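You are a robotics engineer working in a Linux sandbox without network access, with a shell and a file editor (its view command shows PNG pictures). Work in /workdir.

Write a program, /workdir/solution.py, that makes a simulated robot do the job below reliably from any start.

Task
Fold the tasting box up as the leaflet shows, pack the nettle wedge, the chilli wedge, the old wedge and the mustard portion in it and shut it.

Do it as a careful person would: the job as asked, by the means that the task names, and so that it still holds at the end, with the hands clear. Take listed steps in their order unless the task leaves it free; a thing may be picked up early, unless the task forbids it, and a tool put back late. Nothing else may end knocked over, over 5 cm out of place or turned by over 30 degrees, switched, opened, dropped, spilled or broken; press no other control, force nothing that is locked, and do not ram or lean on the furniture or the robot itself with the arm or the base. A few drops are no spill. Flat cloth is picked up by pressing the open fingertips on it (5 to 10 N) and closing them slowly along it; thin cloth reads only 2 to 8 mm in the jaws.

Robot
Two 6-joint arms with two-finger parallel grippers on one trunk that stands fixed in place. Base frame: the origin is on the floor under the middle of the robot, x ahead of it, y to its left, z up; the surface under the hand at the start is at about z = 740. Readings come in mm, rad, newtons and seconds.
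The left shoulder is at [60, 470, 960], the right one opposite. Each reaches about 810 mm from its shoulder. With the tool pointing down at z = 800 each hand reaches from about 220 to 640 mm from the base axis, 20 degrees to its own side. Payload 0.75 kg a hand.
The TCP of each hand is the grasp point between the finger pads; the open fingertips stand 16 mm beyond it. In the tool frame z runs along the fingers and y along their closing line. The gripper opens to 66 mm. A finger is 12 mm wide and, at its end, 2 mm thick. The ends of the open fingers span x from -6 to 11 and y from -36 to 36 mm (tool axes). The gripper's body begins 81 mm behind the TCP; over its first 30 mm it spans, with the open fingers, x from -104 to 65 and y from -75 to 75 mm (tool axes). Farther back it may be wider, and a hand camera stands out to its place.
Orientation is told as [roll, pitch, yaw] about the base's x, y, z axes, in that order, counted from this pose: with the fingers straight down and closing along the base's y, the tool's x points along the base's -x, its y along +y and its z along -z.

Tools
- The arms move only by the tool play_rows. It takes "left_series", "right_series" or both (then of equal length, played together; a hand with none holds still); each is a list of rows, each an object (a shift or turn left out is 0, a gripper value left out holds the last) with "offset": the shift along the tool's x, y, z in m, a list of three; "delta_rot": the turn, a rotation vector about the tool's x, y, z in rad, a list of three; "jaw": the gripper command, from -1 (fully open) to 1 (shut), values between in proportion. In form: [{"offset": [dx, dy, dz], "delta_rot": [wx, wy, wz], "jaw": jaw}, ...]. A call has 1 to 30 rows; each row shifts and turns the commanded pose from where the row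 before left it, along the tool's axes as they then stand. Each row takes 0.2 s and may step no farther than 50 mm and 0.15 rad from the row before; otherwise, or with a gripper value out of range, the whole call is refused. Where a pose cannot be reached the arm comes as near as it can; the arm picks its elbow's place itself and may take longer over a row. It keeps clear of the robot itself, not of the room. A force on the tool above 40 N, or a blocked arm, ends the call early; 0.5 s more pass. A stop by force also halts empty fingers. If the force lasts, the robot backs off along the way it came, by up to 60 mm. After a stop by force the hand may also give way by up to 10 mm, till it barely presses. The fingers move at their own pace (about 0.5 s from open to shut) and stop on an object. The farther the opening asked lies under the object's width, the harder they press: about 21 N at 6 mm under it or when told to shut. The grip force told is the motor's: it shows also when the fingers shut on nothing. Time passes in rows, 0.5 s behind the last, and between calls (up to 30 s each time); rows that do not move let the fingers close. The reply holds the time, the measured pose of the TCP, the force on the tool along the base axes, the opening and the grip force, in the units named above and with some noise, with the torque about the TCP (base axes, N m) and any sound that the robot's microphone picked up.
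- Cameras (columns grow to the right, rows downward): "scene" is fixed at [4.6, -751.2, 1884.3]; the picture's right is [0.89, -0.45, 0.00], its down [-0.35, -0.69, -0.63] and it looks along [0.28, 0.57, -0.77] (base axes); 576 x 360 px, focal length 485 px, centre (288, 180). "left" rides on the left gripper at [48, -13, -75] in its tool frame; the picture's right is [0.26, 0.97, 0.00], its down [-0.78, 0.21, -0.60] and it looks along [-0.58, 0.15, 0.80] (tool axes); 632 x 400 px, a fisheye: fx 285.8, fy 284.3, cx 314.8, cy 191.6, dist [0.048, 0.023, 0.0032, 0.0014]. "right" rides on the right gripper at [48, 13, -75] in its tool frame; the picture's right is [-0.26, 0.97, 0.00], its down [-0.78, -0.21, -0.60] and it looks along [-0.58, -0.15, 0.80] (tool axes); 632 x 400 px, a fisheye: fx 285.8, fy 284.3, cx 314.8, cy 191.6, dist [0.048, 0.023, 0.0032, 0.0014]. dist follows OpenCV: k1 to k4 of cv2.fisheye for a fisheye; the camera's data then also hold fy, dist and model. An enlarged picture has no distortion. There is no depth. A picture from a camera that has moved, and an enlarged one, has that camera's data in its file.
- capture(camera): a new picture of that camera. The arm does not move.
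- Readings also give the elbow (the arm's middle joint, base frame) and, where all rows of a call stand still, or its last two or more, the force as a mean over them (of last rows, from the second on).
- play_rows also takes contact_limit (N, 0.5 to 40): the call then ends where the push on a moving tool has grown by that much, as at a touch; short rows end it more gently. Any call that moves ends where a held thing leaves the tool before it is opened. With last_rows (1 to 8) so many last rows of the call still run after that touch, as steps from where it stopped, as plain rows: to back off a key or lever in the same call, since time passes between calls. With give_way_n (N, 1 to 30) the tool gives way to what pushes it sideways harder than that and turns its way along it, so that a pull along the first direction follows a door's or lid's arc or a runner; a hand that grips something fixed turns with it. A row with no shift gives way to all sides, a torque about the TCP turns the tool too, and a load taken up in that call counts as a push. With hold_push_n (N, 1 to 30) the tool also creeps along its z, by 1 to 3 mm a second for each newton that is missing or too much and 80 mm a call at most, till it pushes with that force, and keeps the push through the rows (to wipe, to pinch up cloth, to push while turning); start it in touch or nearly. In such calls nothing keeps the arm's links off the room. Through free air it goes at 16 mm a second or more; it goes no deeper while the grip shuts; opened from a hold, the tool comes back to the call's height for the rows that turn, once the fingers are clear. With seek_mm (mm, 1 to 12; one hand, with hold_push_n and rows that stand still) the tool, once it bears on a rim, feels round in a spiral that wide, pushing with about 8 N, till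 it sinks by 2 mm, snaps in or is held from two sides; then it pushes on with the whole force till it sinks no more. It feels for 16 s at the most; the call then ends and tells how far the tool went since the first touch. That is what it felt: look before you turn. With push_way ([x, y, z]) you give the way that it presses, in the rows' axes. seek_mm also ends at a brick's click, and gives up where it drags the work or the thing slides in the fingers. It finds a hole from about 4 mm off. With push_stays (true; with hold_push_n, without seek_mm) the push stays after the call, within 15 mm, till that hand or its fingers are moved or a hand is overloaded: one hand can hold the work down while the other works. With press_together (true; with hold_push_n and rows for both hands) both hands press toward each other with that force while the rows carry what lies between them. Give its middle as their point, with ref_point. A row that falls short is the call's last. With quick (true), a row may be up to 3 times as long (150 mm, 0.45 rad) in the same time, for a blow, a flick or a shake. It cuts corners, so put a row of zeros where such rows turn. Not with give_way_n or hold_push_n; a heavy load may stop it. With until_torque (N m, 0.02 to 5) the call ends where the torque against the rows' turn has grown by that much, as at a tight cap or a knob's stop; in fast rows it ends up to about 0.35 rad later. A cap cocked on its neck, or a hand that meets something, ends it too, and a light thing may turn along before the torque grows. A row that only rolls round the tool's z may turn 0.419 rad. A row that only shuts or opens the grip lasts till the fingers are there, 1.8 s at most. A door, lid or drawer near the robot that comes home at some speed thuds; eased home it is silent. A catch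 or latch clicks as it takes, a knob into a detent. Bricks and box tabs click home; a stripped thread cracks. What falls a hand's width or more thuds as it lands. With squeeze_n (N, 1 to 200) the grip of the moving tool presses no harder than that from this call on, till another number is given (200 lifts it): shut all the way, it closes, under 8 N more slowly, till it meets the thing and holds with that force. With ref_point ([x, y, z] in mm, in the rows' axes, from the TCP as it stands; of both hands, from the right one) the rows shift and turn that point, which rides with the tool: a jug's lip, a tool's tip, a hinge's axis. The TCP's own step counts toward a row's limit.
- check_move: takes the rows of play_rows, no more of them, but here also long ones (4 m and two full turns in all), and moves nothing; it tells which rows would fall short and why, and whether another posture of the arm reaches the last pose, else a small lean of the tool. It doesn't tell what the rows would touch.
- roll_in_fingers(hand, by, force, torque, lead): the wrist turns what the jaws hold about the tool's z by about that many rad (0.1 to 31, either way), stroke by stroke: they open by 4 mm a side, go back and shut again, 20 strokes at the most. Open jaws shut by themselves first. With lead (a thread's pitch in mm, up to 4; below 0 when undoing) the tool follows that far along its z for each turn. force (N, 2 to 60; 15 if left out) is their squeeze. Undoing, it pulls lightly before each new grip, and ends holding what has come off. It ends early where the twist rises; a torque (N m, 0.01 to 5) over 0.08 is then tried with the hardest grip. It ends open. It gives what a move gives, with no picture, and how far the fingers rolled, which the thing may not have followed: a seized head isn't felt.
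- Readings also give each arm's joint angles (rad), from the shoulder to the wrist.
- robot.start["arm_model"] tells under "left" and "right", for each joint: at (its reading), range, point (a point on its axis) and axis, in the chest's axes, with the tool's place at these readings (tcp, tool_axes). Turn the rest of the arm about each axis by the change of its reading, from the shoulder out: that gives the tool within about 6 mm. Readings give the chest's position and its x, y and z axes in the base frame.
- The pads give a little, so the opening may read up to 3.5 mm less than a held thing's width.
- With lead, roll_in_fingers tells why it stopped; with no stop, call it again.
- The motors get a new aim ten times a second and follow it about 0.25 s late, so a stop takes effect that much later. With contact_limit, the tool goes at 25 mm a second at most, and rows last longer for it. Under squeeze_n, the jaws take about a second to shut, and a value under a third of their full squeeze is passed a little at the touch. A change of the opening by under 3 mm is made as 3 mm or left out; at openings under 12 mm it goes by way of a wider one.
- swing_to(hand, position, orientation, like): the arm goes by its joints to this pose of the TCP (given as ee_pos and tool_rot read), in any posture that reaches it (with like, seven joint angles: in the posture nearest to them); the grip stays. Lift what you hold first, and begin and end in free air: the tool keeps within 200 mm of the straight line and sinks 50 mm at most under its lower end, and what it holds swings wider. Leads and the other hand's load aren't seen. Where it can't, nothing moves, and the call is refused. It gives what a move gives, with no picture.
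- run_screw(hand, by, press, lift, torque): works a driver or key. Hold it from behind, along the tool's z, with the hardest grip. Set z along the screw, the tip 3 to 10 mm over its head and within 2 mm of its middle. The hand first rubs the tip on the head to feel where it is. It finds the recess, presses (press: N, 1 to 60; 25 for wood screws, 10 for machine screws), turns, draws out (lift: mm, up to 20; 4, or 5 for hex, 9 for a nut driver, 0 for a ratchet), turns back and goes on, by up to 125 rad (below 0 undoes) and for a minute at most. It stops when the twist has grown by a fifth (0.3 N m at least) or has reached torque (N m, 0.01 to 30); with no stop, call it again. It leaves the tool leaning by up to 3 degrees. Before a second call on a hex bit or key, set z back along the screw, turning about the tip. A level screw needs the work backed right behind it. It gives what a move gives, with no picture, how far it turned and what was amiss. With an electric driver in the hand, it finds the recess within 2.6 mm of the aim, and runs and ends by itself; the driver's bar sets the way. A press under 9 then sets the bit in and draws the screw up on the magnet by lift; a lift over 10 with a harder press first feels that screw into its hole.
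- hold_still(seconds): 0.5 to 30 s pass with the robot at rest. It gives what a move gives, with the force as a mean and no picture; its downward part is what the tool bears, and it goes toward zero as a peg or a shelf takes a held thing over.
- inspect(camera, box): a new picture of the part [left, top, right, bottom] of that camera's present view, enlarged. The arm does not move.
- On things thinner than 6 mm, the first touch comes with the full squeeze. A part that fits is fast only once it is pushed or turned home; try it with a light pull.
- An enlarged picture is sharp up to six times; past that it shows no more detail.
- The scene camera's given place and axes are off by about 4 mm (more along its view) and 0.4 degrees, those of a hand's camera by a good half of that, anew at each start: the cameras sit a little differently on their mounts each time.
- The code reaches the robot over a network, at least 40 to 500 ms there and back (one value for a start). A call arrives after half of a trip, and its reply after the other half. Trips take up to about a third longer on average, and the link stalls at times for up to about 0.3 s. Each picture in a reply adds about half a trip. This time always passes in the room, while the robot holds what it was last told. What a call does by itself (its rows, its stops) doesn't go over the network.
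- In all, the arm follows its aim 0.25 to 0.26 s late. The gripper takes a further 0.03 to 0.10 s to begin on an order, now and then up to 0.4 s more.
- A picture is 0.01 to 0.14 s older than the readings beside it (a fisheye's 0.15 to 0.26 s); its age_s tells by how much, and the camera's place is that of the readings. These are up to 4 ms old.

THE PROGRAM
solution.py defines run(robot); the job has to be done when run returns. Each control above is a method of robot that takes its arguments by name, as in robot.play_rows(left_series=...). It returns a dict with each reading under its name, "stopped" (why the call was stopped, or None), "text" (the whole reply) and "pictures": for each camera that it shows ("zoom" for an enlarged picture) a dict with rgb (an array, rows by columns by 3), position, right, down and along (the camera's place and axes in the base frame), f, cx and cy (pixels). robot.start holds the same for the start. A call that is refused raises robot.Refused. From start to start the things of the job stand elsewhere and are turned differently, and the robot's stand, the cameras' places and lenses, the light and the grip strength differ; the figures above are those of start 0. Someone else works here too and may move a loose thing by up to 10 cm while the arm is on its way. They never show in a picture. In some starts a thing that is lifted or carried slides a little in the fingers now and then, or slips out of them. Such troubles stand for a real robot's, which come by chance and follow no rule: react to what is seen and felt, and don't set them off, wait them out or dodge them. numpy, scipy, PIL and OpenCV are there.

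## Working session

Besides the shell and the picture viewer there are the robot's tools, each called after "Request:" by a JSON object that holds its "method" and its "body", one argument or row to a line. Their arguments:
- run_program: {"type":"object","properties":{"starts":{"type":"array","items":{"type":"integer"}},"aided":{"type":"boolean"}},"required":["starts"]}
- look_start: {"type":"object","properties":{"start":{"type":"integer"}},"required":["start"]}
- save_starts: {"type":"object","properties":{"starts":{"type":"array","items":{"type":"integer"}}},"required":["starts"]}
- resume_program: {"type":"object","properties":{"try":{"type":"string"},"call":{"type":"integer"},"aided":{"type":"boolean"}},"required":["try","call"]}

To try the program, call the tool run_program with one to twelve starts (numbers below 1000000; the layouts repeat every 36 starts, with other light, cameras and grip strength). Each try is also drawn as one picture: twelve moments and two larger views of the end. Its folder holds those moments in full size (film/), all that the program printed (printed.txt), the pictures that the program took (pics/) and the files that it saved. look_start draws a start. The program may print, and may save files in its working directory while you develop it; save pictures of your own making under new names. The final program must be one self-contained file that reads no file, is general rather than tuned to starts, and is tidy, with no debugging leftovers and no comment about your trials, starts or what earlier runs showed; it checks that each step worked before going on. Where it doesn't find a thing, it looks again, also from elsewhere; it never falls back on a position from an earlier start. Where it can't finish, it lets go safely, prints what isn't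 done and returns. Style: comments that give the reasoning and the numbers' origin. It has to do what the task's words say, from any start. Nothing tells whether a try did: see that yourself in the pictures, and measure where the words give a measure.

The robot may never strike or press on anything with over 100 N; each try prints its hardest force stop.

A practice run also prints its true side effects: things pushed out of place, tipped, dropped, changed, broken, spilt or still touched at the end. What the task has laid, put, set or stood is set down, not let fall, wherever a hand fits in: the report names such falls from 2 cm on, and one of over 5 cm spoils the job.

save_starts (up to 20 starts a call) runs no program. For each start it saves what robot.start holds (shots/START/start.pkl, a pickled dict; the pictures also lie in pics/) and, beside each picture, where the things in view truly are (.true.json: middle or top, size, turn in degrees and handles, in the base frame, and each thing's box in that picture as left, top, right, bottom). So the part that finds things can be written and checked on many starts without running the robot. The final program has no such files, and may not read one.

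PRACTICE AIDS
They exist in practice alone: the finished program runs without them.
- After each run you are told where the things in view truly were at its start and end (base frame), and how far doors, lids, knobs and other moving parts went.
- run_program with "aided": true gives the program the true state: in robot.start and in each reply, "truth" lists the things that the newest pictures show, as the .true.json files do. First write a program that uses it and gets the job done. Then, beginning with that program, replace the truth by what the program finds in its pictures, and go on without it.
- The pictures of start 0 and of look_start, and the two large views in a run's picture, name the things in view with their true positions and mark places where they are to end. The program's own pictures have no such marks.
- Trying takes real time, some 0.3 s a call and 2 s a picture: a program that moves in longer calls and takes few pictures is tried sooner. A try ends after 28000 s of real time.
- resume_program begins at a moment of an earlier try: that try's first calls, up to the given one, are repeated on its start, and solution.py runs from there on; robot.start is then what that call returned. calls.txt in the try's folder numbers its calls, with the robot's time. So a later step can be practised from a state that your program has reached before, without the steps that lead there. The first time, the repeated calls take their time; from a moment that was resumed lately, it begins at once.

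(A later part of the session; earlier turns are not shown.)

View /tmp/a.png

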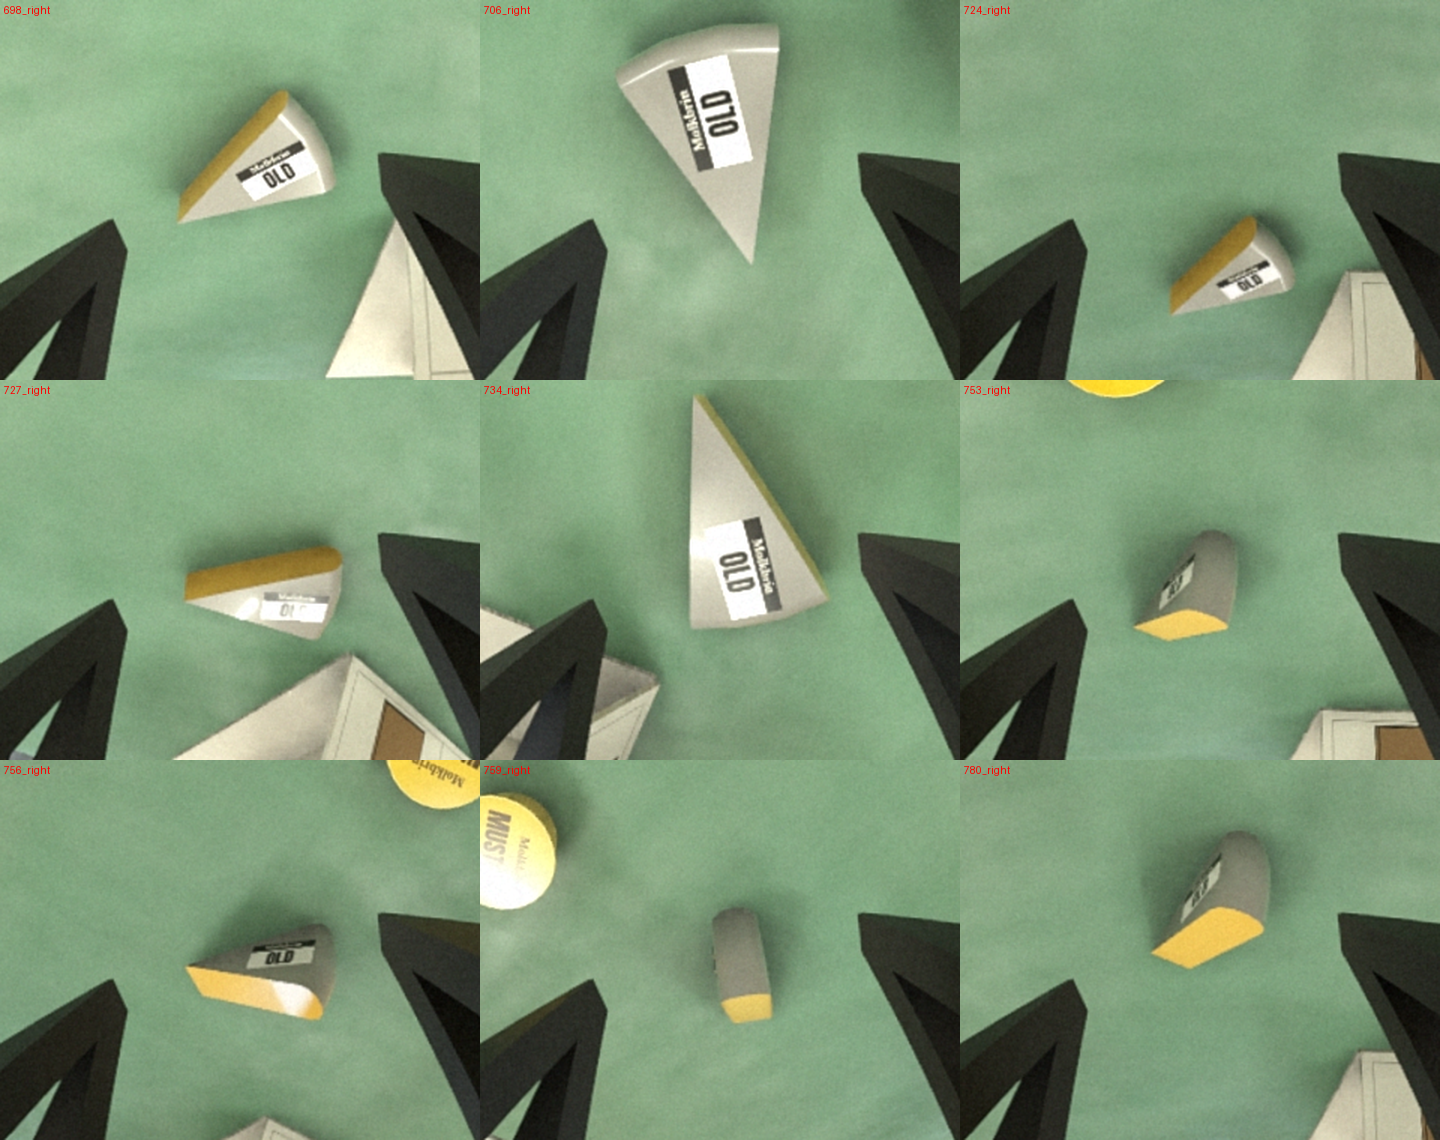

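```bash
cd /workdir; cmp solution.py dev/old/final_116.py && echo same; wc -l solution.py dev/src/*; cat dev/src/65_pack*
```

```text
same
  2153 solution.py
    94 dev/src/10_base.py
   152 dev/src/20_arm.py
    78 dev/src/30_vision.py
    98 dev/src/35_box.py
   229 dev/src/40_blank.py
   132 dev/src/45_items.py
   273 dev/src/50_robot.py
   538 dev/src/60_fold.py
   384 dev/src/65_pack.py
   195 dev/src/70_job.py
    23 dev/src/80_run.py
   159 dev/src/90_dev.py
  4508 total


# ---------------------------------------------------------------------------------------------
# Packing
# ---------------------------------------------------------------------------------------------

# The wedges lie on the tray's diagonals, their points 6 mm from the middle: that leaves room for
# the fingers on both sides of each, and 7 mm for the lid's wings along the walls.
SLOTS = {name: vec(60 * np.cos(rad(angle)), 60 * np.sin(rad(angle)), rad(angle))
         for name, angle in zip(PORTIONS, (45, 135, -45, -135))}
# A portion that slipped out over a wall would tumble. So each is first set down on the flat lid,
# and then goes in low and lengthwise, through the gap of 62 mm between the back ears.
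ENTRIES = {name: rad(90) * np.sign(slot[1]) for name, slot in SLOTS.items()}
LOW, IN_GAP = 35, 46     # its foot's height: just above the others, and where the ears' corners are cut off
UPRIGHT_REACH = 570      # from the shoulder, seen from above, for a hand that points straight down
MOUNT = (-118, 0, -95)   # the outer, lower edge of the camera's mount, in the tool frame
SQUEEZE = 4.5            # N; soft food dents from 7 N on, and the first touch overshoots a little


def outlines(shape, standing=False):
    """The panels as they are seen from above: all, or only those that stand up."""
    corners = [apply(move, np.vstack([PANELS[name].corners + UP * z for z in (0, CARD)]))
               for name, move in shape.moves().items()]
    return [X for X in corners if not standing or X[:, 2].max() > TABLE + 10]


def clearance(X, others):
    """How far, seen from above, the hull of some points lies from the hulls of others."""
    def hull(X):
        corners = cv2.convexHull(X[:, :2].astype(np.float32))[:, 0]
        return corners, unit((np.roll(corners, -1, 0) - corners)[:, ::-1] * (1, -1))

    def apart(A, B):
        return ((B[0] @ A[1].T).min(0) - (A[0] * A[1]).sum(1)).max()

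    mine = hull(np.asarray(X))
    return min((max(apart(mine, other), apart(other, mine)) for other in map(hull, others)), default=np.inf)


def fingers(T, opening, length):
    """The two fingers, from their ends up by some length; they flare by 14 and 20 degrees."""
    return [apply(T, [(x + np.sign(x) * 0.25 * up, side * (opening / 2 + y * (2 + 0.35 * up)), 16 - up)
                      for x in (-4, 10) for y in (0, 1) for up in (0, length)]) for side in (1, -1)]


def mount_room(T):
    """How well the camera mount keeps off the robot's platform, and off the leaflet behind the box."""
    x, y, _ = apply(T, MOUNT)
    return min(x - 180, np.hypot(x - 750, y) - 250, 150) - 10 * T[0, 0]


def hand_for(place):
    """The hand on a place's side. The middle belongs to the left one, which fills the tray."""
    return HANDS[int(place[1] < -40)]


class Packer:
    """Finds the portions, and carries them aside or into the box."""

    def __init__(self, folder):
        self.folder, self.rig = folder, folder.rig
        self.places = {}            # where each portion was last seen or put
        self.views = []             # the last survey of the table
        self.doubted = {name: [] for name in PORTIONS}      # places that a last look did not confirm

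    def ground(self, place):
        return TABLE + CARD * (clearance(footprint("", place), outlines(self.folder.shape)) < 0)

    def others(self, name):
        return [footprint(*item) for item in self.places.items() if item[0] != name]

    def fits(self, name, T, opening):
        """Whether the fingers keep clear of the walls, and of the other portions, which are lower."""
        return all(clearance(X, things) > 0
                   for things, length in ((outlines(self.folder.shape, True), 41), (self.others(name), 20))
                   for X in fingers(T, opening, length))

    def survey(self):
        """Look over the whole table; gives all that may be a portion, the surest first."""
        rig, self.views, found = self.rig, [], []
        for x, z, lean in ((300, 1060, 18), (330, 1120, 0), (330, 1120, -16), (330, 1120, -32)):
            rig.play({hand: rig.joint_track(hand, [tip_at((x, 380 * arm.side, z), hand_axes((lean, 0)))], 66)
                      for hand, arm in rig.arms.items()})
            self.views += rig.look(*HANDS)
        rig.rest()
        self.views.append(rig.overview())
        for view in self.views:
            found += portions_in(view, (500, 0), (300, 650))
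            found += portions_in(view, apply(self.folder.shape.frame, -120 * V)[:2], (130, 250), TABLE + CARD)
        return sorted((match for match in found if match[1] in PORTIONS), key=lambda match: -match[0])

    def glance(self, hand, name, place, span):
        """How well a hand's camera shows a portion near a place, and where. Glare on its wrapping
        can hide its colour, so its outline is enough if that lies just where it is expected."""
        view, = self.rig.look(hand)
        found = portions_in(view, place[:2], span, self.ground(place))
        log('   look', name, place[:2], [(round(float(s), 2), n[:3], np.round(p * (1, 1, 57.3)).tolist()) for s, n, p in found])
        return next(((score, seen) for score, kind, seen in found
                     if kind == name or kind in name and same_place(name, seen, place)), (0, None))

    def look_at(self, name, place):
        """Look for a portion from close by, from up to three sides; True if it is found."""
        # Turned aside, the hand keeps farther back, so that no finger gets nearer to the leaflet.
        for skew, least in ((0, 50), (40, 85), (-40, 85)):
            hand = hand_for(place)
            arm, point = self.rig.arms[hand], vec(*place[:2], TABLE + 110)
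            out = about_z(rad(skew)) @ unit((point - arm.shoulder) * (1, 1, 0))
            R = about_z(np.arctan2(out[1], out[0])) @ hand_axes((-12, 0))
            poses = (tip_at(point - back * out, R) for back in range(least, 200, 10))
            T = next((T for T in poses if arm.solve(T) is not None), None)
            if T is None:
                continue
            self.rig.make_way(hand)
            self.rig.travel(hand, T, jaw=66)
            score, seen = self.glance(hand, name, place, 125)
            if score > 0.45 and np.linalg.norm((seen - place)[:2]) < 40:
                self.places[name] = seen
                return True
            if seen is not None:
                place = seen
        return False

    def locate(self, name):
        """Where a portion is right now."""
        if name in self.places and self.look_at(name, self.places[name]):
            return self.places[name]
        for _ in range(2):
            tried = []
            for _, kind, place in self.survey():
                if kind == name and len(tried) < 4 and all(np.linalg.norm((place - p)[:2]) > 40 for p in tried):
                    tried.append(place)
                    if self.look_at(name, place):
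                        return self.places[name]
        raise Trouble(f"the {name} is not to be found")

    def grips(self, name, place, tilt):
        """The poses within reach that grip a portion 7 mm above its foot, and the openings that
        there is room for, the roomiest first. The hand leans toward its shoulder by up to `tilt`."""
        arm, wedge, grips = self.rig.arms[hand_for(place)], "wedge" in name, []
        out = unit((place - arm.shoulder) * (1, 1, 0))
        for flip in [0, 180] if wedge else range(0, 360, 30):
            R = about_z(place[2] + rad(flip))
            # Lifted between jaws that slope by over 8 degrees, a portion may twist out of them.
            # Leaning by over 50, the hand's camera would meet the table.
            R = R @ turn(rad(np.clip(tilt * np.cross(out, UP) @ R, (-8, -50, 0), (8, 50, 0)))) @ TOOL_DOWN
            height = max(7, 3 + np.abs(R[2]) @ (7, 33, 0)) + self.ground(place) - TABLE
            # The pads meet a wedge with their edges, so their middles lie 8 mm short of its centre of mass.
            T = tip_at(apply(flat(*place), (-8 * wedge, 0, height)), R)
            if apply(T, MOUNT)[2] < TABLE + 55 or any(arm.solve(raised(T, up)) is None for up in (-5, 85)):
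                continue
            openings = [width for width in ((66, 56, 48, 44) if wedge else (66, 60)) if self.fits(name, T, width)]
            if openings:
                grips.append((mount_room(T) + openings[0], T, openings[0]))
        return [grip[1:] for grip in sorted(grips, key=lambda grip: -grip[0])]

    def stations(self, name, goal):
        """The places that a portion has to pass on its way to a goal, each with a height."""
        shape, place = self.folder.shape, self.places[name]
        (_, v, yaw), end = shape.local(place), shape.local(goal)
        if np.abs(end[:2]).max() < 90:
            along = ENTRIES[name] if "wedge" in name else yaw
            way = [((0, at, along), height) for at, height in ((-165, LOW), (-140, IN_GAP), (-48, IN_GAP)) if at > v]
        elif np.abs(end[0]) < 90 and end[1] < -125 < v:
            # Round the far side: it turns where its point clears the wall, and goes on lengthwise.
            way = [(at, LOW) for at in ((160, v, yaw), (160, v, end[2]), (142, -125, end[2]), (90, -165, end[2]))]
        else:
            # The hand draws back from the leaflet before it turns.
            way = [(shape.local((min(place[0], 500), *place[1:])), LOW)]
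        return [(place, LOW), *[(shape.on_table(at), height) for at, height in way], (goal, LOW)]

    def route(self, name, grip, goal):
        """The hand's poses that take a portion to a goal; None if it cannot, or would graze a wall."""
        place, walls = self.places[name], outlines(self.folder.shape, True)
        arm, hold = self.rig.arms[hand_for(place)], inverse(flat(*place)) @ raised(grip, TABLE - self.ground(place))
        stations = [np.r_[at, height] for at, height in self.stations(name, goal)]

        def carried(station):
            return raised(flat(*station[:3]), station[3]) @ hold

        drop = carried(np.r_[goal, self.ground(goal) - TABLE])
        joints = [arm.solve(T) for T in (*map(carried, stations), raised(drop, -5), raised(drop, 80))]
        if any(q is None for q in joints):
            return None
        way = stations[:1]
        for station, change in zip(stations[1:], np.diff(joints, axis=0)):
            # It turns the way that the wrist can.
            roll = change[0] - change[5]
            station[2] = way[-1][2] + roll + (station[2] - way[-1][2] - roll + np.pi) % (2 * np.pi) - np.pi
            count = int(np.linalg.norm((station - way[-1]) * (1, 1, 100, 1)) / 22) + 2
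            way += list(np.linspace(way[-1], station, count)[1:])
        room = [clearance(footprint(name, station[:3]), walls) for station in way]
        if min(room) < min(0, room[0]) - 2 or any(arm.solve(carried(station)) is None for station in way):
            return None
        return [*map(carried, way), drop]

    def way_for(self, name, goals, tilts):
        """A grip and its opening, one of the goals and the route there; or None."""
        for tilt in tilts:
            for goal, (grip, opening) in product(goals, self.grips(name, self.places[name], tilt)):
                route = self.route(name, grip, goal)
                if route and self.fits(name, route[-1], width_of(name) + 12):
                    return grip, opening, goal, route
        return None

    def take(self, hand, name, grip, opening):
        """Grip a portion, after a last look from just above it; False if it is not there any more."""
        rig, place = self.rig, self.places[name]
        rig.travel(hand, raised(grip, 85), jaw=66)
        rig.go(hand, raised(grip, 55), step=20)
        rig.settle(hand)
        _, seen = self.glance(hand, name, place, 25)
        if seen is None or not same_place(name, seen, place):
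            # If it keeps being found in this very place, it is only hard to see from here.
            self.doubted[name].append(place)
            if sum(same_place(name, place, other) for other in self.doubted[name]) < 3:
                return False
        rig.go(hand, raised(grip, 26), jaw=opening, step=15)
        rig.settle(hand)
        rig.go(hand, grip, step=10)
        rig.go(hand, *[(grip, 0, NONE)] * 10, squeeze_n=SQUEEZE)
        log(f'   grip {rig.arms[hand].width} g{rig.robot.last[hand + "_grasp_force"]}', dev_item(rig, name, hand))
        return abs(rig.arms[hand].width - width_of(name)) < 9

    def carry(self, name, grip, opening, goal, route):
        """Pick a portion up and set it down; False if it was missed or slipped out."""
        rig, hand = self.rig, hand_for(self.places[name])
        arm, (*way, drop), done = rig.arms[hand], route, False
        if self.take(hand, name, grip, opening):
            try:
                # It settles between the pads as it leaves the ground, and so light a grip follows slowly.
                rig.go(hand, *[raised(grip, up) for up in range(1, 11)], *way, step=25, carrying=True)
                log(f'   carried {arm.width}', dev_item(rig, name, hand))
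                rig.settle(hand)
                rig.go(hand, raised(drop, 6), *[raised(drop, -1)] * 2, step=6, carrying=True)
                done = arm.width > width_of(name) - 14
            except Trouble as why:
                log('   lost', why, arm.width)
                # A portion that is still in the jaws is taken back, not let fall.
                if arm.width > width_of(name) - 14:
                    here = np.argmin([gap(T, arm.tool())[0] for T in way])
                    with suppress(Stopped):
                        rig.go(hand, *way[:here][::-1], raised(grip, 6), grip, grip, step=15, carrying=True)
            self.places[name] = goal if done else arm.tip() * (1, 1, 0)
        T, wide = arm.tool(arm.aim), width_of(name) + 12 if done else min(opening, arm.width + 12)
        rig.go(hand, *[(T, wide, NONE)] * 5, (raised(T, TABLE + 115 - T[2, 3]), wide, NONE), step=15, squeeze_n=200)
        log('   put', dev_item(rig, name, hand))
        return done

    def drag(self, name):
        """Pull a portion that lies far out 90 mm toward the arm, with whatever grip reaches it:
        it stays on the table, so it does not matter if it turns. False if no grip does."""
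        rig, place = self.rig, self.places[name]
        hand = hand_for(place)
        shift = 90 * unit((rig.arms[hand].shoulder - place) * (1, 1, 0))
        # The open jaws still fit round a wedge if they are off along it by 18 mm, and by 24 degrees.
        offs = product((0, 18, -18), rad([0, 12, -12, 24, -24])) if "wedge" in name else [(0, 0)]
        grips = [grip for along, skew in offs for tilt in range(40, 91, 5)
                 for grip in self.grips(name, place + along * flat(*place)[:3, 0] + (0, 0, skew), tilt)]
        if not grips or clearance(footprint(name, place + shift), self.others(name)) < 10:
            return False
        self.take(hand, name, *grips[0])
        if rig.arms[hand].width < 60:
            T = pose(shift) @ grips[0][0]
            rig.go(hand, T, step=8)
            rig.go(hand, *[(T, 66, NONE)] * 5, raised(T, 90), step=15, squeeze_n=200)
            self.places[name] = place + shift
        log('   dragged', dev_item(rig, name, hand))
        return True

    def shove(self, name):
        """Push a portion with the shut fingers: out of a place where the open ones find no
        room beside it, or toward the arm if it lies too far out. False if there is no way to."""
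        rig, place = self.rig, self.places[name]
        obstacles = outlines(self.folder.shape, True) + self.others(name)
        hand, pushes = hand_for(place), []
        arm = rig.arms[hand]
        out = unit((place - arm.shoulder) * (1, 1, 0))
        # Pushed square on a face, in line with its centre of mass, it goes straight.
        faces = ((0, 29), (108.6, 17), (-108.6, 17)) if "wedge" in name else [(a, 26) for a in range(0, 360, 30)]
        for (angle, radius), roll, length in product(faces, (90, -90), (45, 25)):
            face = raised(flat(*place[:2], place[2] + rad(angle)), self.ground(place) - TABLE)
            shift = -length * face[:3, 0]
            for tilt in range(0, 45, 4):
                R = turn(np.cross(out, UP) * rad(tilt)) @ face[:3, :3] @ hand_axes(roll=roll)
                # The fingers reach 12 mm down its side; as they flare and lean, they meet its top edge first.
                touch = radius + 2 + 12 * max(0, np.tan(rad(20) + np.arcsin(R[:, 2] @ face[:3, 0])))
                start, end = (tip_at(apply(face, (x, 0, HIGH - 12)), R) for x in (touch + 9, touch - length))
                if all(arm.solve(raised(T, up)) is not None for T in (start, end) for up in (0, 90)):
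                    room = min(clearance(footprint(name, place) + shift, obstacles), 40)
                    if self.fits(name, start, 0) and room > -4:
                        too_far = max(np.linalg.norm((place + shift - arm.shoulder)[:2]) - UPRIGHT_REACH, 0)
                        pushes.append((room - too_far + mount_room(start) / 20 + length / 4, start, end, shift))
                    break
        if not pushes:
            return False
        _, start, end, shift = max(pushes, key=lambda push: push[0])
        rig.travel(hand, raised(start, 90), jaw=0)
        rig.go(hand, raised(start, 25), step=20)
        rig.settle(hand)
        rig.go(hand, start, end, between(end, start, 0.25), step=6)
        rig.go(hand, raised(between(end, start, 0.25), 90))
        self.places[name] = place + shift
        log('   shoved', dev_item(rig, name, hand))
        return True

    def bare(self, place, radius):
        """Whether the last survey showed table all round a place, or else a portion."""
        points = apply(flat(*place), ring(rad(np.arange(0, 360, 15)), radius, 0))
        seen = np.any([view.sample(view.green, view.project(points)) > 0.65 for view in self.views], 0)
        known = np.any([np.linalg.norm(points[:, :2] - p[:2], axis=1) < 65 for p in self.places.values()], 0)
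        return (seen | known).mean() > 0.85

    def set_aside(self, name, taken):
        """Move a portion to the nearest place within easy reach that is clear of some outlines."""
        place = self.places[name]
        arm = self.rig.arms[hand_for(place)]
        others = [p for other, p in self.places.items() if other != name]
        spots = [vec(x, y * arm.side, yaw) for x in range(350, 571, 20) for y in range(370, 481, 20) for yaw in (0, np.pi)]
        spots = [spot for spot in spots if all(np.linalg.norm((spot - p)[:2]) > 115 for p in others)
                 and self.bare(spot, 55) and clearance(footprint(name, spot), taken) > 33]
        spots.sort(key=lambda spot: np.linalg.norm((spot - place)[:2]) - 30 * np.cos(spot[2] - place[2]))
        way = self.way_for(name, spots[:24], range(0, 41, 4))
        if way:
            self.carry(name, *way)
        elif not (np.linalg.norm((place - arm.shoulder)[:2]) > UPRIGHT_REACH and self.drag(name) or self.shove(name)):
            raise Trouble(f"the {name} cannot be got at")

    def clear(self, taken):
        """Take the portions out of the outlines that the box and the hands are going to need."""
        if not self.views:
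            self.places = {name: place for _, name, place in self.survey()[::-1]}
        for name in PORTIONS:
            for _ in range(6):
                if clearance(footprint(name, self.locate(name)), taken) > 22:
                    break
                self.set_aside(name, taken)
            else:
                raise Trouble(f"the {name} is still in the way")
        self.rig.rest()

    def slots(self, name):
        """The free places in the tray: the portion's own slot, the others', and then the nearest."""
        shape, others = self.folder.shape, self.others(name)
        yaws = rad(np.arange(0, 360, 45)) if "wedge" in name else [0]
        anywhere = sorted(map(np.array, product(range(-52, 53, 13), range(-52, 53, 13), yaws)),
                          key=lambda slot: np.linalg.norm((slot - SLOTS[name])[:2]))
        slots = [shape.on_table(slot) for slot in [SLOTS[name], *SLOTS.values(), *anywhere]
                 if np.abs(footprint(name, slot)[:, :2]).max() < 80]
        if "wedge" not in name:
            slots = [np.r_[slot[:2], self.places[name][2]] for slot in slots]
        return [slot for slot in slots if clearance(footprint(name, slot), others) > 3][:30]

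    def is_packed(self, name):
        """Whether a portion lies inside the tray, and clear of where the wings come down (85.6 mm)."""
        return np.abs(footprint(name, self.folder.shape.local(self.places[name]))[:, :2]).max() < 84

    def pack(self, name):
        """A portion that has slipped out, even inside the tray, is picked up again if it can be:
        where it fell, it may be in the others' way."""
        set_down = False
        for count in range(12):
            self.folder.see()
            shape = self.folder.shape
            u, v, yaw = shape.local(self.locate(name))
            if (set_down or count > 8) and self.is_packed(name):
                return
            inside = abs(u) < 92 and abs(v) < 125
            if inside or (abs(u) < 30 and v < 0 and (np.cos(yaw - ENTRIES[name]) > 0.8 or "wedge" not in name)):
                way = self.way_for(name, self.slots(name), [0])
                set_down = bool(way) and self.carry(name, *way)
                if way or inside and self.shove(name):
                    continue
                if self.is_packed(name):
                    return
                if inside:
                    break
            turns = [ENTRIES[name]] if "wedge" in name else yaw + rad([0, 60, -60])
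            on_lid = [shape.on_table((0, at, angle)) for at in (-190, -215) for angle in turns]
            way = self.way_for(name, on_lid, range(0, 17, 4))
            if way:
                self.carry(name, *way)
            else:
                self.set_aside(name, outlines(shape))
        raise Trouble(f"the {name} would not go into the box")
```

```bash
cd /workdir; cat dev/src/45_items*
```

```text
# ---------------------------------------------------------------------------------------------
# Finding the portions in pictures
# ---------------------------------------------------------------------------------------------
# A wedge is a sector 83 mm long and 53 mm wide, the mustard a tub of 53 mm; all are 24 mm high.
# A portion's frame has its origin under its centre of mass, and x toward a wedge's rind.

PORTIONS = ("nettle wedge", "chilli wedge", "old wedge", "mustard portion")
HIGH = 24.0
APEX = 54.0              # from a wedge's point to its centre of mass


def ring(angles, radius, height, x=0):
    return np.stack([x + radius * np.cos(angles), radius * np.sin(angles), np.full(len(angles), height)], 1)


WEDGE = np.vstack([np.vstack([(-APEX, 0, z), ring(rad(np.linspace(-18.6, 18.6, 5)), radius, z, -APEX)])
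                   for radius, z in ((81, HIGH), (83, HIGH - 4), (83, 0))])
TUB = np.vstack([ring(rad(np.arange(0, 360, 15)), radius, z) for radius, z in ((26.5, HIGH), (22, 0))])


def silhouette(solid, yaw, eye, spacing):
    """The outline of a solid as it is seen from the eye, on the plane of its top: evenly spaced
    points, and which of 24 ways their normals point."""
    X = solid @ about_z(yaw).T
    X = eye + (X - eye) * ((eye[2] - HIGH) / (eye[2] - X[:, 2:]))
    hull = cv2.convexHull(X[:, :2].astype(np.float32))[:, 0].astype(float)
    edges = np.roll(hull, -1, 0) - hull
    ends = np.r_[0, np.cumsum(np.linalg.norm(edges, axis=1))]
    s = np.arange(spacing / 2, ends[-1], spacing)
    i = np.searchsorted(ends, s) - 1
    ways = np.round(np.arctan2(-edges[i, 0], edges[i, 1]) / rad(15)).astype(int) % 24
    return hull[i] + unit(edges[i]) * (s - ends[i])[:, None], ways


class Plan:
    """A view laid onto the plane of the portions' tops, within `span` mm of a place, with maps
    of how sharp an edge faces each of 24 ways and has bare table or card beyond it."""

    MARGIN = 110         # the longest way from a wedge's middle to its outline in a slanting view

    def __init__(self, view, centre, span, cell, ground):
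        self.view, self.cell, self.pad = view, cell, int(self.MARGIN / cell)
        self.top = ground + HIGH
        self.x, self.y = (c + cell * np.arange(-int(s / cell) - self.pad, int(s / cell) + self.pad + 1)
                          for c, s in zip(centre, np.broadcast_to(span, 2)))
        X = np.stack(np.broadcast_arrays(self.x[:, None], self.y, self.top), -1)
        px = view.project(X)
        shows = view.unhidden(X.reshape(-1, 3)).reshape(X.shape[:2]) | (view.mount is None)
        # Shadows and glare change the light softly, and the hue hardly at all.
        layers = [view.sample(image, px) for image in (view.hue[..., 0], view.hue[..., 1], 0.4 * view.light)]
        bare = shows & ((view.sample(view.green, px) > 0.5) | (view.sample(view.card, px) > 0.65) & (ground > TABLE))
        blur = max(1.0, np.linalg.norm(view.T[:3, 3] - X[len(X) // 2, X.shape[1] // 2]) / view.lens["f"] / cell * 0.6)
        slopes = np.nan_to_num(np.gradient(cv2.GaussianBlur(np.stack(layers, -1), (0, 0), blur), axis=(0, 1)))
        self.edges = []
        for way in rad(np.arange(0, 360, 15)):
            n = vec(np.cos(way), np.sin(way))
            across, along = (np.linalg.norm(np.tensordot(d, slopes, 1), axis=-1) for d in (n, n[::-1] * (1, -1)))
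            beyond = np.roll(bare, -np.round(n * (2 * blur + 3 / cell)).astype(int), (0, 1))
            sharp = np.maximum(across - along, 0) * blur
            self.edges.append((sharp / (sharp + 0.025) * beyond).astype(np.float32))

    def best(self, solid, yaws, rows, columns):
        """The best score and place of a solid with its middle in the given ranges of cells."""
        eye = self.view.T[:3, 3] - (self.x[sum(rows) // 2], self.y[sum(columns) // 2], self.top - HIGH)
        best = (0.0, None)
        for yaw in yaws:
            points, ways = silhouette(solid, yaw, eye, 2.5 * self.cell)
            cells = np.clip(np.round(points / self.cell).astype(int), -self.pad, self.pad)
            score = sum(self.edges[way][rows[0] + i:rows[1] + i, columns[0] + j:columns[1] + j]
                        for (i, j), way in zip(cells, ways)) / len(ways)
            i, j = np.unravel_index(score.argmax(), score.shape)
            if score[i, j] > best[0]:
                best = (score[i, j], vec(self.x[rows[0] + i], self.y[columns[0] + j], yaw))
        return best

    def tiles(self, size):
        """The area in parts so small that a solid looks alike all over each."""
        cuts = [np.linspace(self.pad, len(a) - self.pad, int((len(a) - 2 * self.pad) * self.cell / size) + 2).astype(int)
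                for a in (self.x, self.y)]
        return [(rows, columns) for rows in zip(cuts[0], cuts[0][1:]) for columns in zip(cuts[1], cuts[1][1:])]


def kind_of(view, solid, place, ground):
    """Which portion a matched outline is, by the colour of its top beside the label. Where that is
    unclear, it is only a "wedge" or a "portion"."""
    spots = (ring(rad(np.arange(0, 360, 15)), 21, HIGH) if solid is TUB else
             np.array([(x, y * (x + APEX), HIGH) for x in np.arange(-36, -17, 3.0) for y in (-0.15, 0, 0.15)]))
    px = view.project(apply(flat(*place), spots) + UP * (ground - TABLE))
    red, blue, light = (np.median(np.nan_to_num(view.sample(image, px)))
                        for image in (view.hue[..., 0], view.hue[..., 1], view.light - view.table_light))
    if solid is TUB:
        return "mustard portion" if red > -0.12 and red - blue > 0.3 else "portion"
    if red > 0.25:
        return "chilli wedge"
    if red < -0.15:
        return "nettle wedge" if blue < -0.27 else "wedge"       # the table is a bluer green
    return "old wedge" if red - blue < 0.25 and light > -0.3 else "wedge"


def portions_in(view, centre, span, ground=TABLE):
    """The portions within `span` mm of a place, as (score, name, place), the surest first.

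    A portion in full view scores 0.55 to 0.9; edges that only happen to fit score up to 0.4.
    """
    plan, found = Plan(view, centre, span, 2.5, ground), []
    rough = [(*plan.best(solid, yaws, *tile), solid) for tile in plan.tiles(50)
             for solid, yaws in ((WEDGE, rad(np.arange(0, 360, 8))), (TUB, [0]))]
    for score, place, solid in sorted(rough, key=lambda match: -match[0]):
        if score < 0.36 or any(np.linalg.norm(place[:2] - other[:2]) < 35 for _, _, other in found):
            continue
        plan = Plan(view, place[:2], 6, 1.0, ground)
        turns = rad(np.arange(-9, 10, 1.5)) if solid is WEDGE else np.zeros(1)
        fine, place = plan.best(solid, place[2] + turns, *plan.tiles(50)[0])
        if fine > 0.3:
            found.append(((score + fine) / 2, kind_of(view, solid, place, ground), place))
    return found


def same_place(name, a, b):
    """Whether two places of a portion agree to 7 mm and 8 degrees, which the open jaws allow for."""
    return np.linalg.norm((a - b)[:2]) < 7 and ("wedge" not in name or np.cos(a[2] - b[2]) > 0.99)


def footprint(name, place):
    return apply(flat(*place), WEDGE if "wedge" in name else TUB)


def width_of(name):
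    """What the jaws read on a portion (mm)."""
    return 34 if "wedge" in name else 50
```

```bash
cd /workdir; cat dev/src/50_robot.py dev/src/80_run.py
```

```text
# ---------------------------------------------------------------------------------------------
# Moving and looking
# ---------------------------------------------------------------------------------------------

def hand_axes(lean=(0, 0), roll=0.0):
    """The tool's axes, with its body leaning toward x and y by so many degrees. At a roll of 0
    the jaws close along y and the bulky camera mount sticks out toward x; at 90, toward y."""
    return turn(rad([-lean[1], lean[0], 0])) @ about_z(rad(roll)) @ TOOL_DOWN


def tip_at(point, R, tip=TIP):
    """The tool's pose that puts a point of the fingers at a point."""
    return pose(np.asarray(point, float) - R @ tip, R)


def raised(T, height):
    return pose(UP * height) @ T


def backed(T, distance):
    """The pose T, drawn back along the fingers."""
    return T @ pose(-UP * distance)


class Rig:
    """The robot, with its errors taken out."""

    def __init__(self, robot):
        self.robot = robot
        self.arms = {hand: Arm(hand, robot.start) for hand in HANDS}
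        self.scene_picture = robot.start["pictures"]["scene"]
        self.scene = camera_pose(self.scene_picture)
        views = {name: View(picture, camera_pose(picture)) for name, picture in robot.start["pictures"].items()}
        self.usual = {name: (view.cast, view.table_light) for name, view in views.items()}
        self.time, self.clicks = 0.0, 0
        self.adrift = set()         # the hands whose command is only roughly known

    def note(self, reply):
        for arm in self.arms.values():
            arm.read(reply)
        self.time = reply["time_s"]
        self.clicks += sum(line.count("click") for line in reply["text"].splitlines() if line.startswith("heard"))
        return reply

    def swing(self, hand, q):
        """Go to the joints q through free air. Afterwards the robot's own command is known exactly."""
        arm = self.arms[hand]
        goal = arm.idle(q)
        angles = Rotation.from_matrix(goal[:3, :3] @ TOOL_DOWN).as_euler("xyz")
        like = np.insert(q * arm.signs, 2, 0.0)
        self.note(self.robot.swing_to(hand=hand, position=goal[:3, 3].tolist(),
                                      orientation=angles.tolist(), like=like.tolist()))
        arm.restart(goal, q)
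        self.adrift.discard(hand)

    def anchor(self, hand):
        """A stop leaves a hand's command somewhere near its measured pose, so it is set anew.
        The robot refuses that while the hands are close together."""
        arm = self.arms[hand]
        try:
            self.swing(hand, arm.q)
        except self.robot.Refused:
            arm.restart(arm.idle(arm.q), arm.q)
            self.adrift.add(hand)

    def play(self, tracks, carrying=False, **options):
        """Play one track of (joints, jaw, push) for each hand named; a shorter one waits at its end."""
        stops = 0
        while True:
            count = max(len(track) for track in tracks.values())
            tracks = {hand: track + track[-1:] * (count - len(track)) for hand, track in tracks.items()}
            series = {hand + "_series": [self.arms[hand].row(*step) for step in track[:30]]
                      for hand, track in tracks.items()}
            reply = self.note(self.robot.play_rows(**series, **options))
            why = reply["stopped"] or "".join(str(reply[key]) for key in reply if "out of reach" in key)
            if not why and count <= 30:
                return reply
            if not why:
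                tracks = {hand: track[30:] for hand, track in tracks.items()}
                continue
            held = {hand: [(arm.aim, None, arm.push)] for hand, arm in self.arms.items()}
            for hand, arm in self.arms.items():
                arm.jaw = None
                self.anchor(hand)
            # Card that gives way between the jaws is taken for a thing that has dropped out.
            stops += 1
            if carrying or "left the tool" not in why or stops > 8:
                raise Stopped(why)
            row = int(re.search(r"row (\d+)", why).group(1)) - 1
            rest = {**held, **{hand: track[row:] for hand, track in tracks.items()}}
            tracks = {hand: [(self.arms[hand].q, None, track[0][2] * share) for share in (0.35, 0.7)] + track
                      for hand, track in rest.items()}

    def track(self, hand, goals, step=30.0, jaw=None):
        """Joints along straight lines through the goals, `step` mm of the fingertips to a row.

        A goal is a pose, or a pose with the jaws' opening and the force to push with there.
        """
        arm = self.arms[hand]
        q, shift = arm.aim, pose(TIP)
        last, pushed, track = arm.tool(q) @ shift, arm.push, []
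        for goal in goals:
            goal, opening, push = goal if isinstance(goal, tuple) else (goal, jaw, np.zeros(3))
            goal = goal @ shift
            distance, angle = gap(last, goal)
            count = int(np.ceil(max(distance / step, angle / 0.11, np.linalg.norm(push - pushed) / 4, 1)))
            for s in np.arange(1, count + 1) / count:
                before, q = q, arm.solve(between(last, goal, s) @ inverse(shift), q)
                if q is None:
                    raise Trouble(f"the {hand} hand cannot reach {np.round(goal[:3, 3])}")
                # With the wrist nearly straight, a short step can be a long way for its joints.
                parts = int(np.abs(q - before).max() / 0.2) + 1
                track += [(before + (q - before) * (i + 1) / parts, opening, pushed + s * (push - pushed))
                          for i in range(parts)]
            last, pushed = goal, push
        return track

    def joint_track(self, hand, poses, jaw=None):
        """Joints moving evenly through the poses: for free air, where it never meets a limit."""
        arm = self.arms[hand]
        last, track = arm.aim, []
        for goal in poses:
            q = arm.solve(goal)
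            if q is None:
                raise Trouble(f"the {hand} hand cannot reach {np.round(goal[:3, 3])}")
            way = [arm.nominal(last + (q - last) * s) for s in np.linspace(0, 1, 13)]
            distance, angle = 12 * np.max([gap(a, b) for a, b in zip(way, way[1:])], 0)
            count = max(1, int(np.ceil(max(distance / 35, angle / 0.11, np.abs(q - last).max() / 0.15))))
            track += [(last + (q - last) * (i + 1) / count, jaw, NONE) for i in range(count)]
            last = q
        return track

    def travel(self, hand, *poses, jaw=None):
        return self.play({hand: self.joint_track(hand, poses, jaw)})

    def go(self, hand, *poses, step=30.0, jaw=None, **options):
        return self.play({hand: self.track(hand, poses, step, jaw)}, **options)

    def go_both(self, left, right, step=30.0):
        return self.play({"left": self.track("left", left, step), "right": self.track("right", right, step)})

    def settle(self, hand, within=1.0, tries=4):
        """In free air, close in on the pose last aimed at, and learn the sag from what is left."""
        arm = self.arms[hand]
        for _ in range(tries):
            if np.linalg.norm(arm.tip() - apply(arm.tool(arm.aim), TIP)) < within:
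                break
            miss = arm.aim - arm.q
            # A joint that has to go on the way it came only needs a little more command; one that
            # has to go back has to cross its whole band of friction.
            arm.way = np.where(np.abs(miss) > rad(0.1), np.sign(miss), arm.way)
            arm.bias = np.clip(arm.bias + 0.5 * miss, -rad(1), rad(1))
            self.play({hand: [(arm.aim, None, NONE)] * 2})

    def back_off(self):
        """Open both hands a little, and draw them back along their fingers."""
        for hand, arm in self.arms.items():
            T, wide = arm.tool(), min(arm.width + 20, 66)
            self.play({hand: [(arm.q, wide, NONE)] * 4}, squeeze_n=200)
            for way_out in (backed(T, 70), backed(T, 35), raised(T, 50)):
                if arm.solve(way_out) is not None:
                    self.travel(hand, way_out)
                    break

    def look(self, *hands):
        """Views from the hands' cameras, once the arms are at rest."""
        for hand in sorted(self.adrift):
            self.anchor(hand)
        self.note(self.robot.hold_still(seconds=0.5))
        return [View(self.robot.capture(camera=arm.name)["pictures"][arm.name], arm.camera(arm.q),
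                     arm.mount, self.usual[arm.name]) for arm in map(self.arms.get, hands)]

    def overview(self, points=None):
        """A view from the scene camera, enlarged to the points if there are any."""
        if points is None:
            return View(self.robot.capture(camera="scene")["pictures"]["scene"], self.scene, usual=self.usual["scene"])
        px = View(self.scene_picture, self.scene).project(np.asarray(points))
        size = self.scene_picture["rgb"].shape[1::-1]
        low = np.clip(px.min(0) - 9, 0, np.subtract(size, 40))
        high = np.clip(px.max(0) + 9, low + 40, size)
        reply = self.robot.inspect(camera="scene", box=[int(v) for v in (*low, *high)])
        return View(reply["pictures"]["zoom"], self.scene, usual=self.usual["scene"])

    def rest_pose(self, hand):
        """High up on the hand's own side, out of the scene camera's way."""
        return tip_at((330, 400 * self.arms[hand].side, 960), TOOL_DOWN)

    def rest(self):
        self.play({hand: self.joint_track(hand, [self.rest_pose(hand)]) for hand in HANDS})

    def make_way(self, hand):
        """Take the other hand out of the middle."""
        other = OTHER[hand]
        if abs(self.arms[other].tip()[1]) < 300:
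            self.travel(other, self.rest_pose(other))

    def calibration_poses(self, hand, blank):
        """Poses over the blank that move every joint and keep much of the outline in view."""
        arm = self.arms[hand]
        middle = apply(blank, (0, 40 if hand == "left" else -190, 0))
        poses = []
        # Tips' shift out from the robot and toward the hand's side, height, tilt toward the
        # other side, tilt away from the robot, and roll of the hand (degrees).
        for out, aside, height, across, away, roll in (
                (-70, 30, 190, 0, -15, 0), (-20, 60, 150, 35, -15, 30), (-60, 40, 110, 45, 0, 80),
                (10, 20, 130, 35, 10, 110), (-30, 20, 170, 10, 10, 60), (-90, -60, 120, 20, -20, 20),
                (-60, -40, 90, 35, -10, -35), (-20, -20, 140, 30, 10, -90), (-90, 50, 100, 5, -25, -30)):
            point = middle + (out, aside * arm.side, height)
            point[0] = np.clip(point[0], 310, 470)
            R = turn(rad([-across * arm.side, -away, 0])) @ about_z(rad(roll) * arm.side) @ TOOL_DOWN
            for _ in range(12):
                q = arm.solve(tip_at(point, R))
                if q is not None and q[2] > 0.6:
                    poses.append(tip_at(point, R))
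                    break
                point += 15 * unit((arm.shoulder - point) * (1, 1, 0))
        return poses

    def close_ups(self, shape):
        """Two enlarged scene views, one of each half of the box."""
        corners = shape.corners()
        v = apply(inverse(shape.frame), corners)[:, 1]
        return [self.overview(part) for part in (corners[v > -160], corners[v < -90])]

    def find(self, shape, turns=60):
        """The box, wherever it may be, from the scene camera."""
        score, shape = search(self.overview(), shape, turns)
        if score < 0.35:
            raise Trouble("the box is not to be seen")
        return refine(self.close_ups(shape), shape, {}, (24, 12, 6, 3, 3))

    def learn_errors(self, views, blank):
        """Fit the errors to (hand, joints, view) of the blank; gives the blank, or None if too few
        views fit. Those that were too far off to be matched get their chance in a second round."""
        given = camera_pose(self.scene_picture)
        for _ in range(2):
            shots = [(hand, q, lock_on(view, blank)) for hand, q, view in views]
            shots = [shot for shot in shots if shot[2] is not None]
            if shots:
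                misfit, _, place = adjust(self.arms, shots, given, blank.place)
                shots = [shot for shot, pixels in zip(shots, misfit) if pixels < 0.8]
            if not shots:
                return None
            _, self.scene, place = adjust(self.arms, shots, given, place)
            log('cal', len(shots), np.round(np.array(misfit) * 100), [np.round(a.error, 1) for a in self.arms.values()])
            blank = Shape(place)
            for hand, q, view in views:
                view.T = self.arms[hand].camera(q) if hand else self.scene
        return blank if all(sum(shot[0] == hand for shot in shots) >= 5 for hand in HANDS) else None

    def calibrate(self):
        """Learn the arms' and cameras' errors from views of the flat blank; gives its place."""
        for hand in HANDS:
            self.swing(hand, self.arms[hand].solve(self.rest_pose(hand)))
        for _ in range(3):
            self.scene = camera_pose(self.scene_picture)
            for arm in self.arms.values():
                arm.error = np.zeros(18)
            blank = self.find(Shape((400, 0, 0)))
            views = [(None, None, view) for view in self.close_ups(blank)]
            for hand, arm in self.arms.items():
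                for T in self.calibration_poses(hand, blank.frame):
                    self.travel(hand, T)
                    view, = self.look(hand)
                    views.append((hand, arm.q, view))
                self.travel(hand, self.rest_pose(hand))
            blank = self.learn_errors(views, blank)
            # The views only belong together if nobody has moved the blank meanwhile.
            if blank and np.abs((self.find(blank).place - blank.place) * (1, 1, 300)).max() < 2:
                return blank
        raise Trouble("the arms could not be calibrated on the blank")


def run(robot):
    rig = Rig(robot)
    job = Job(rig)
    steps = [("make room for the blank", job.prepare), ("fold the sides up", job.sides),
             ("fold the ears in", job.ears), ("lock the front wall", job.front),
             ("pack the portions", job.pack), ("fold the wings and the flap in", job.wings),
             ("shut the lid", job.shut)]
    try:
        while steps:
            steps[0][1]()
            checkpoint(job, steps[0][1].__name__)
            del steps[0]
        print("The box is folded, packed and shut.")
    except Exception as why:
        log(traceback.format_exc()[-600:])
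        print(f"Not done: {', '.join(name for name, _ in steps)} ({why}).")
    for retreat in [rig.back_off] * bool(steps) + [rig.rest]:
        try:
            retreat()
        except (Trouble, robot.Refused) as why:
            print(f"The hands could not be taken right out of the way ({why}).")
```

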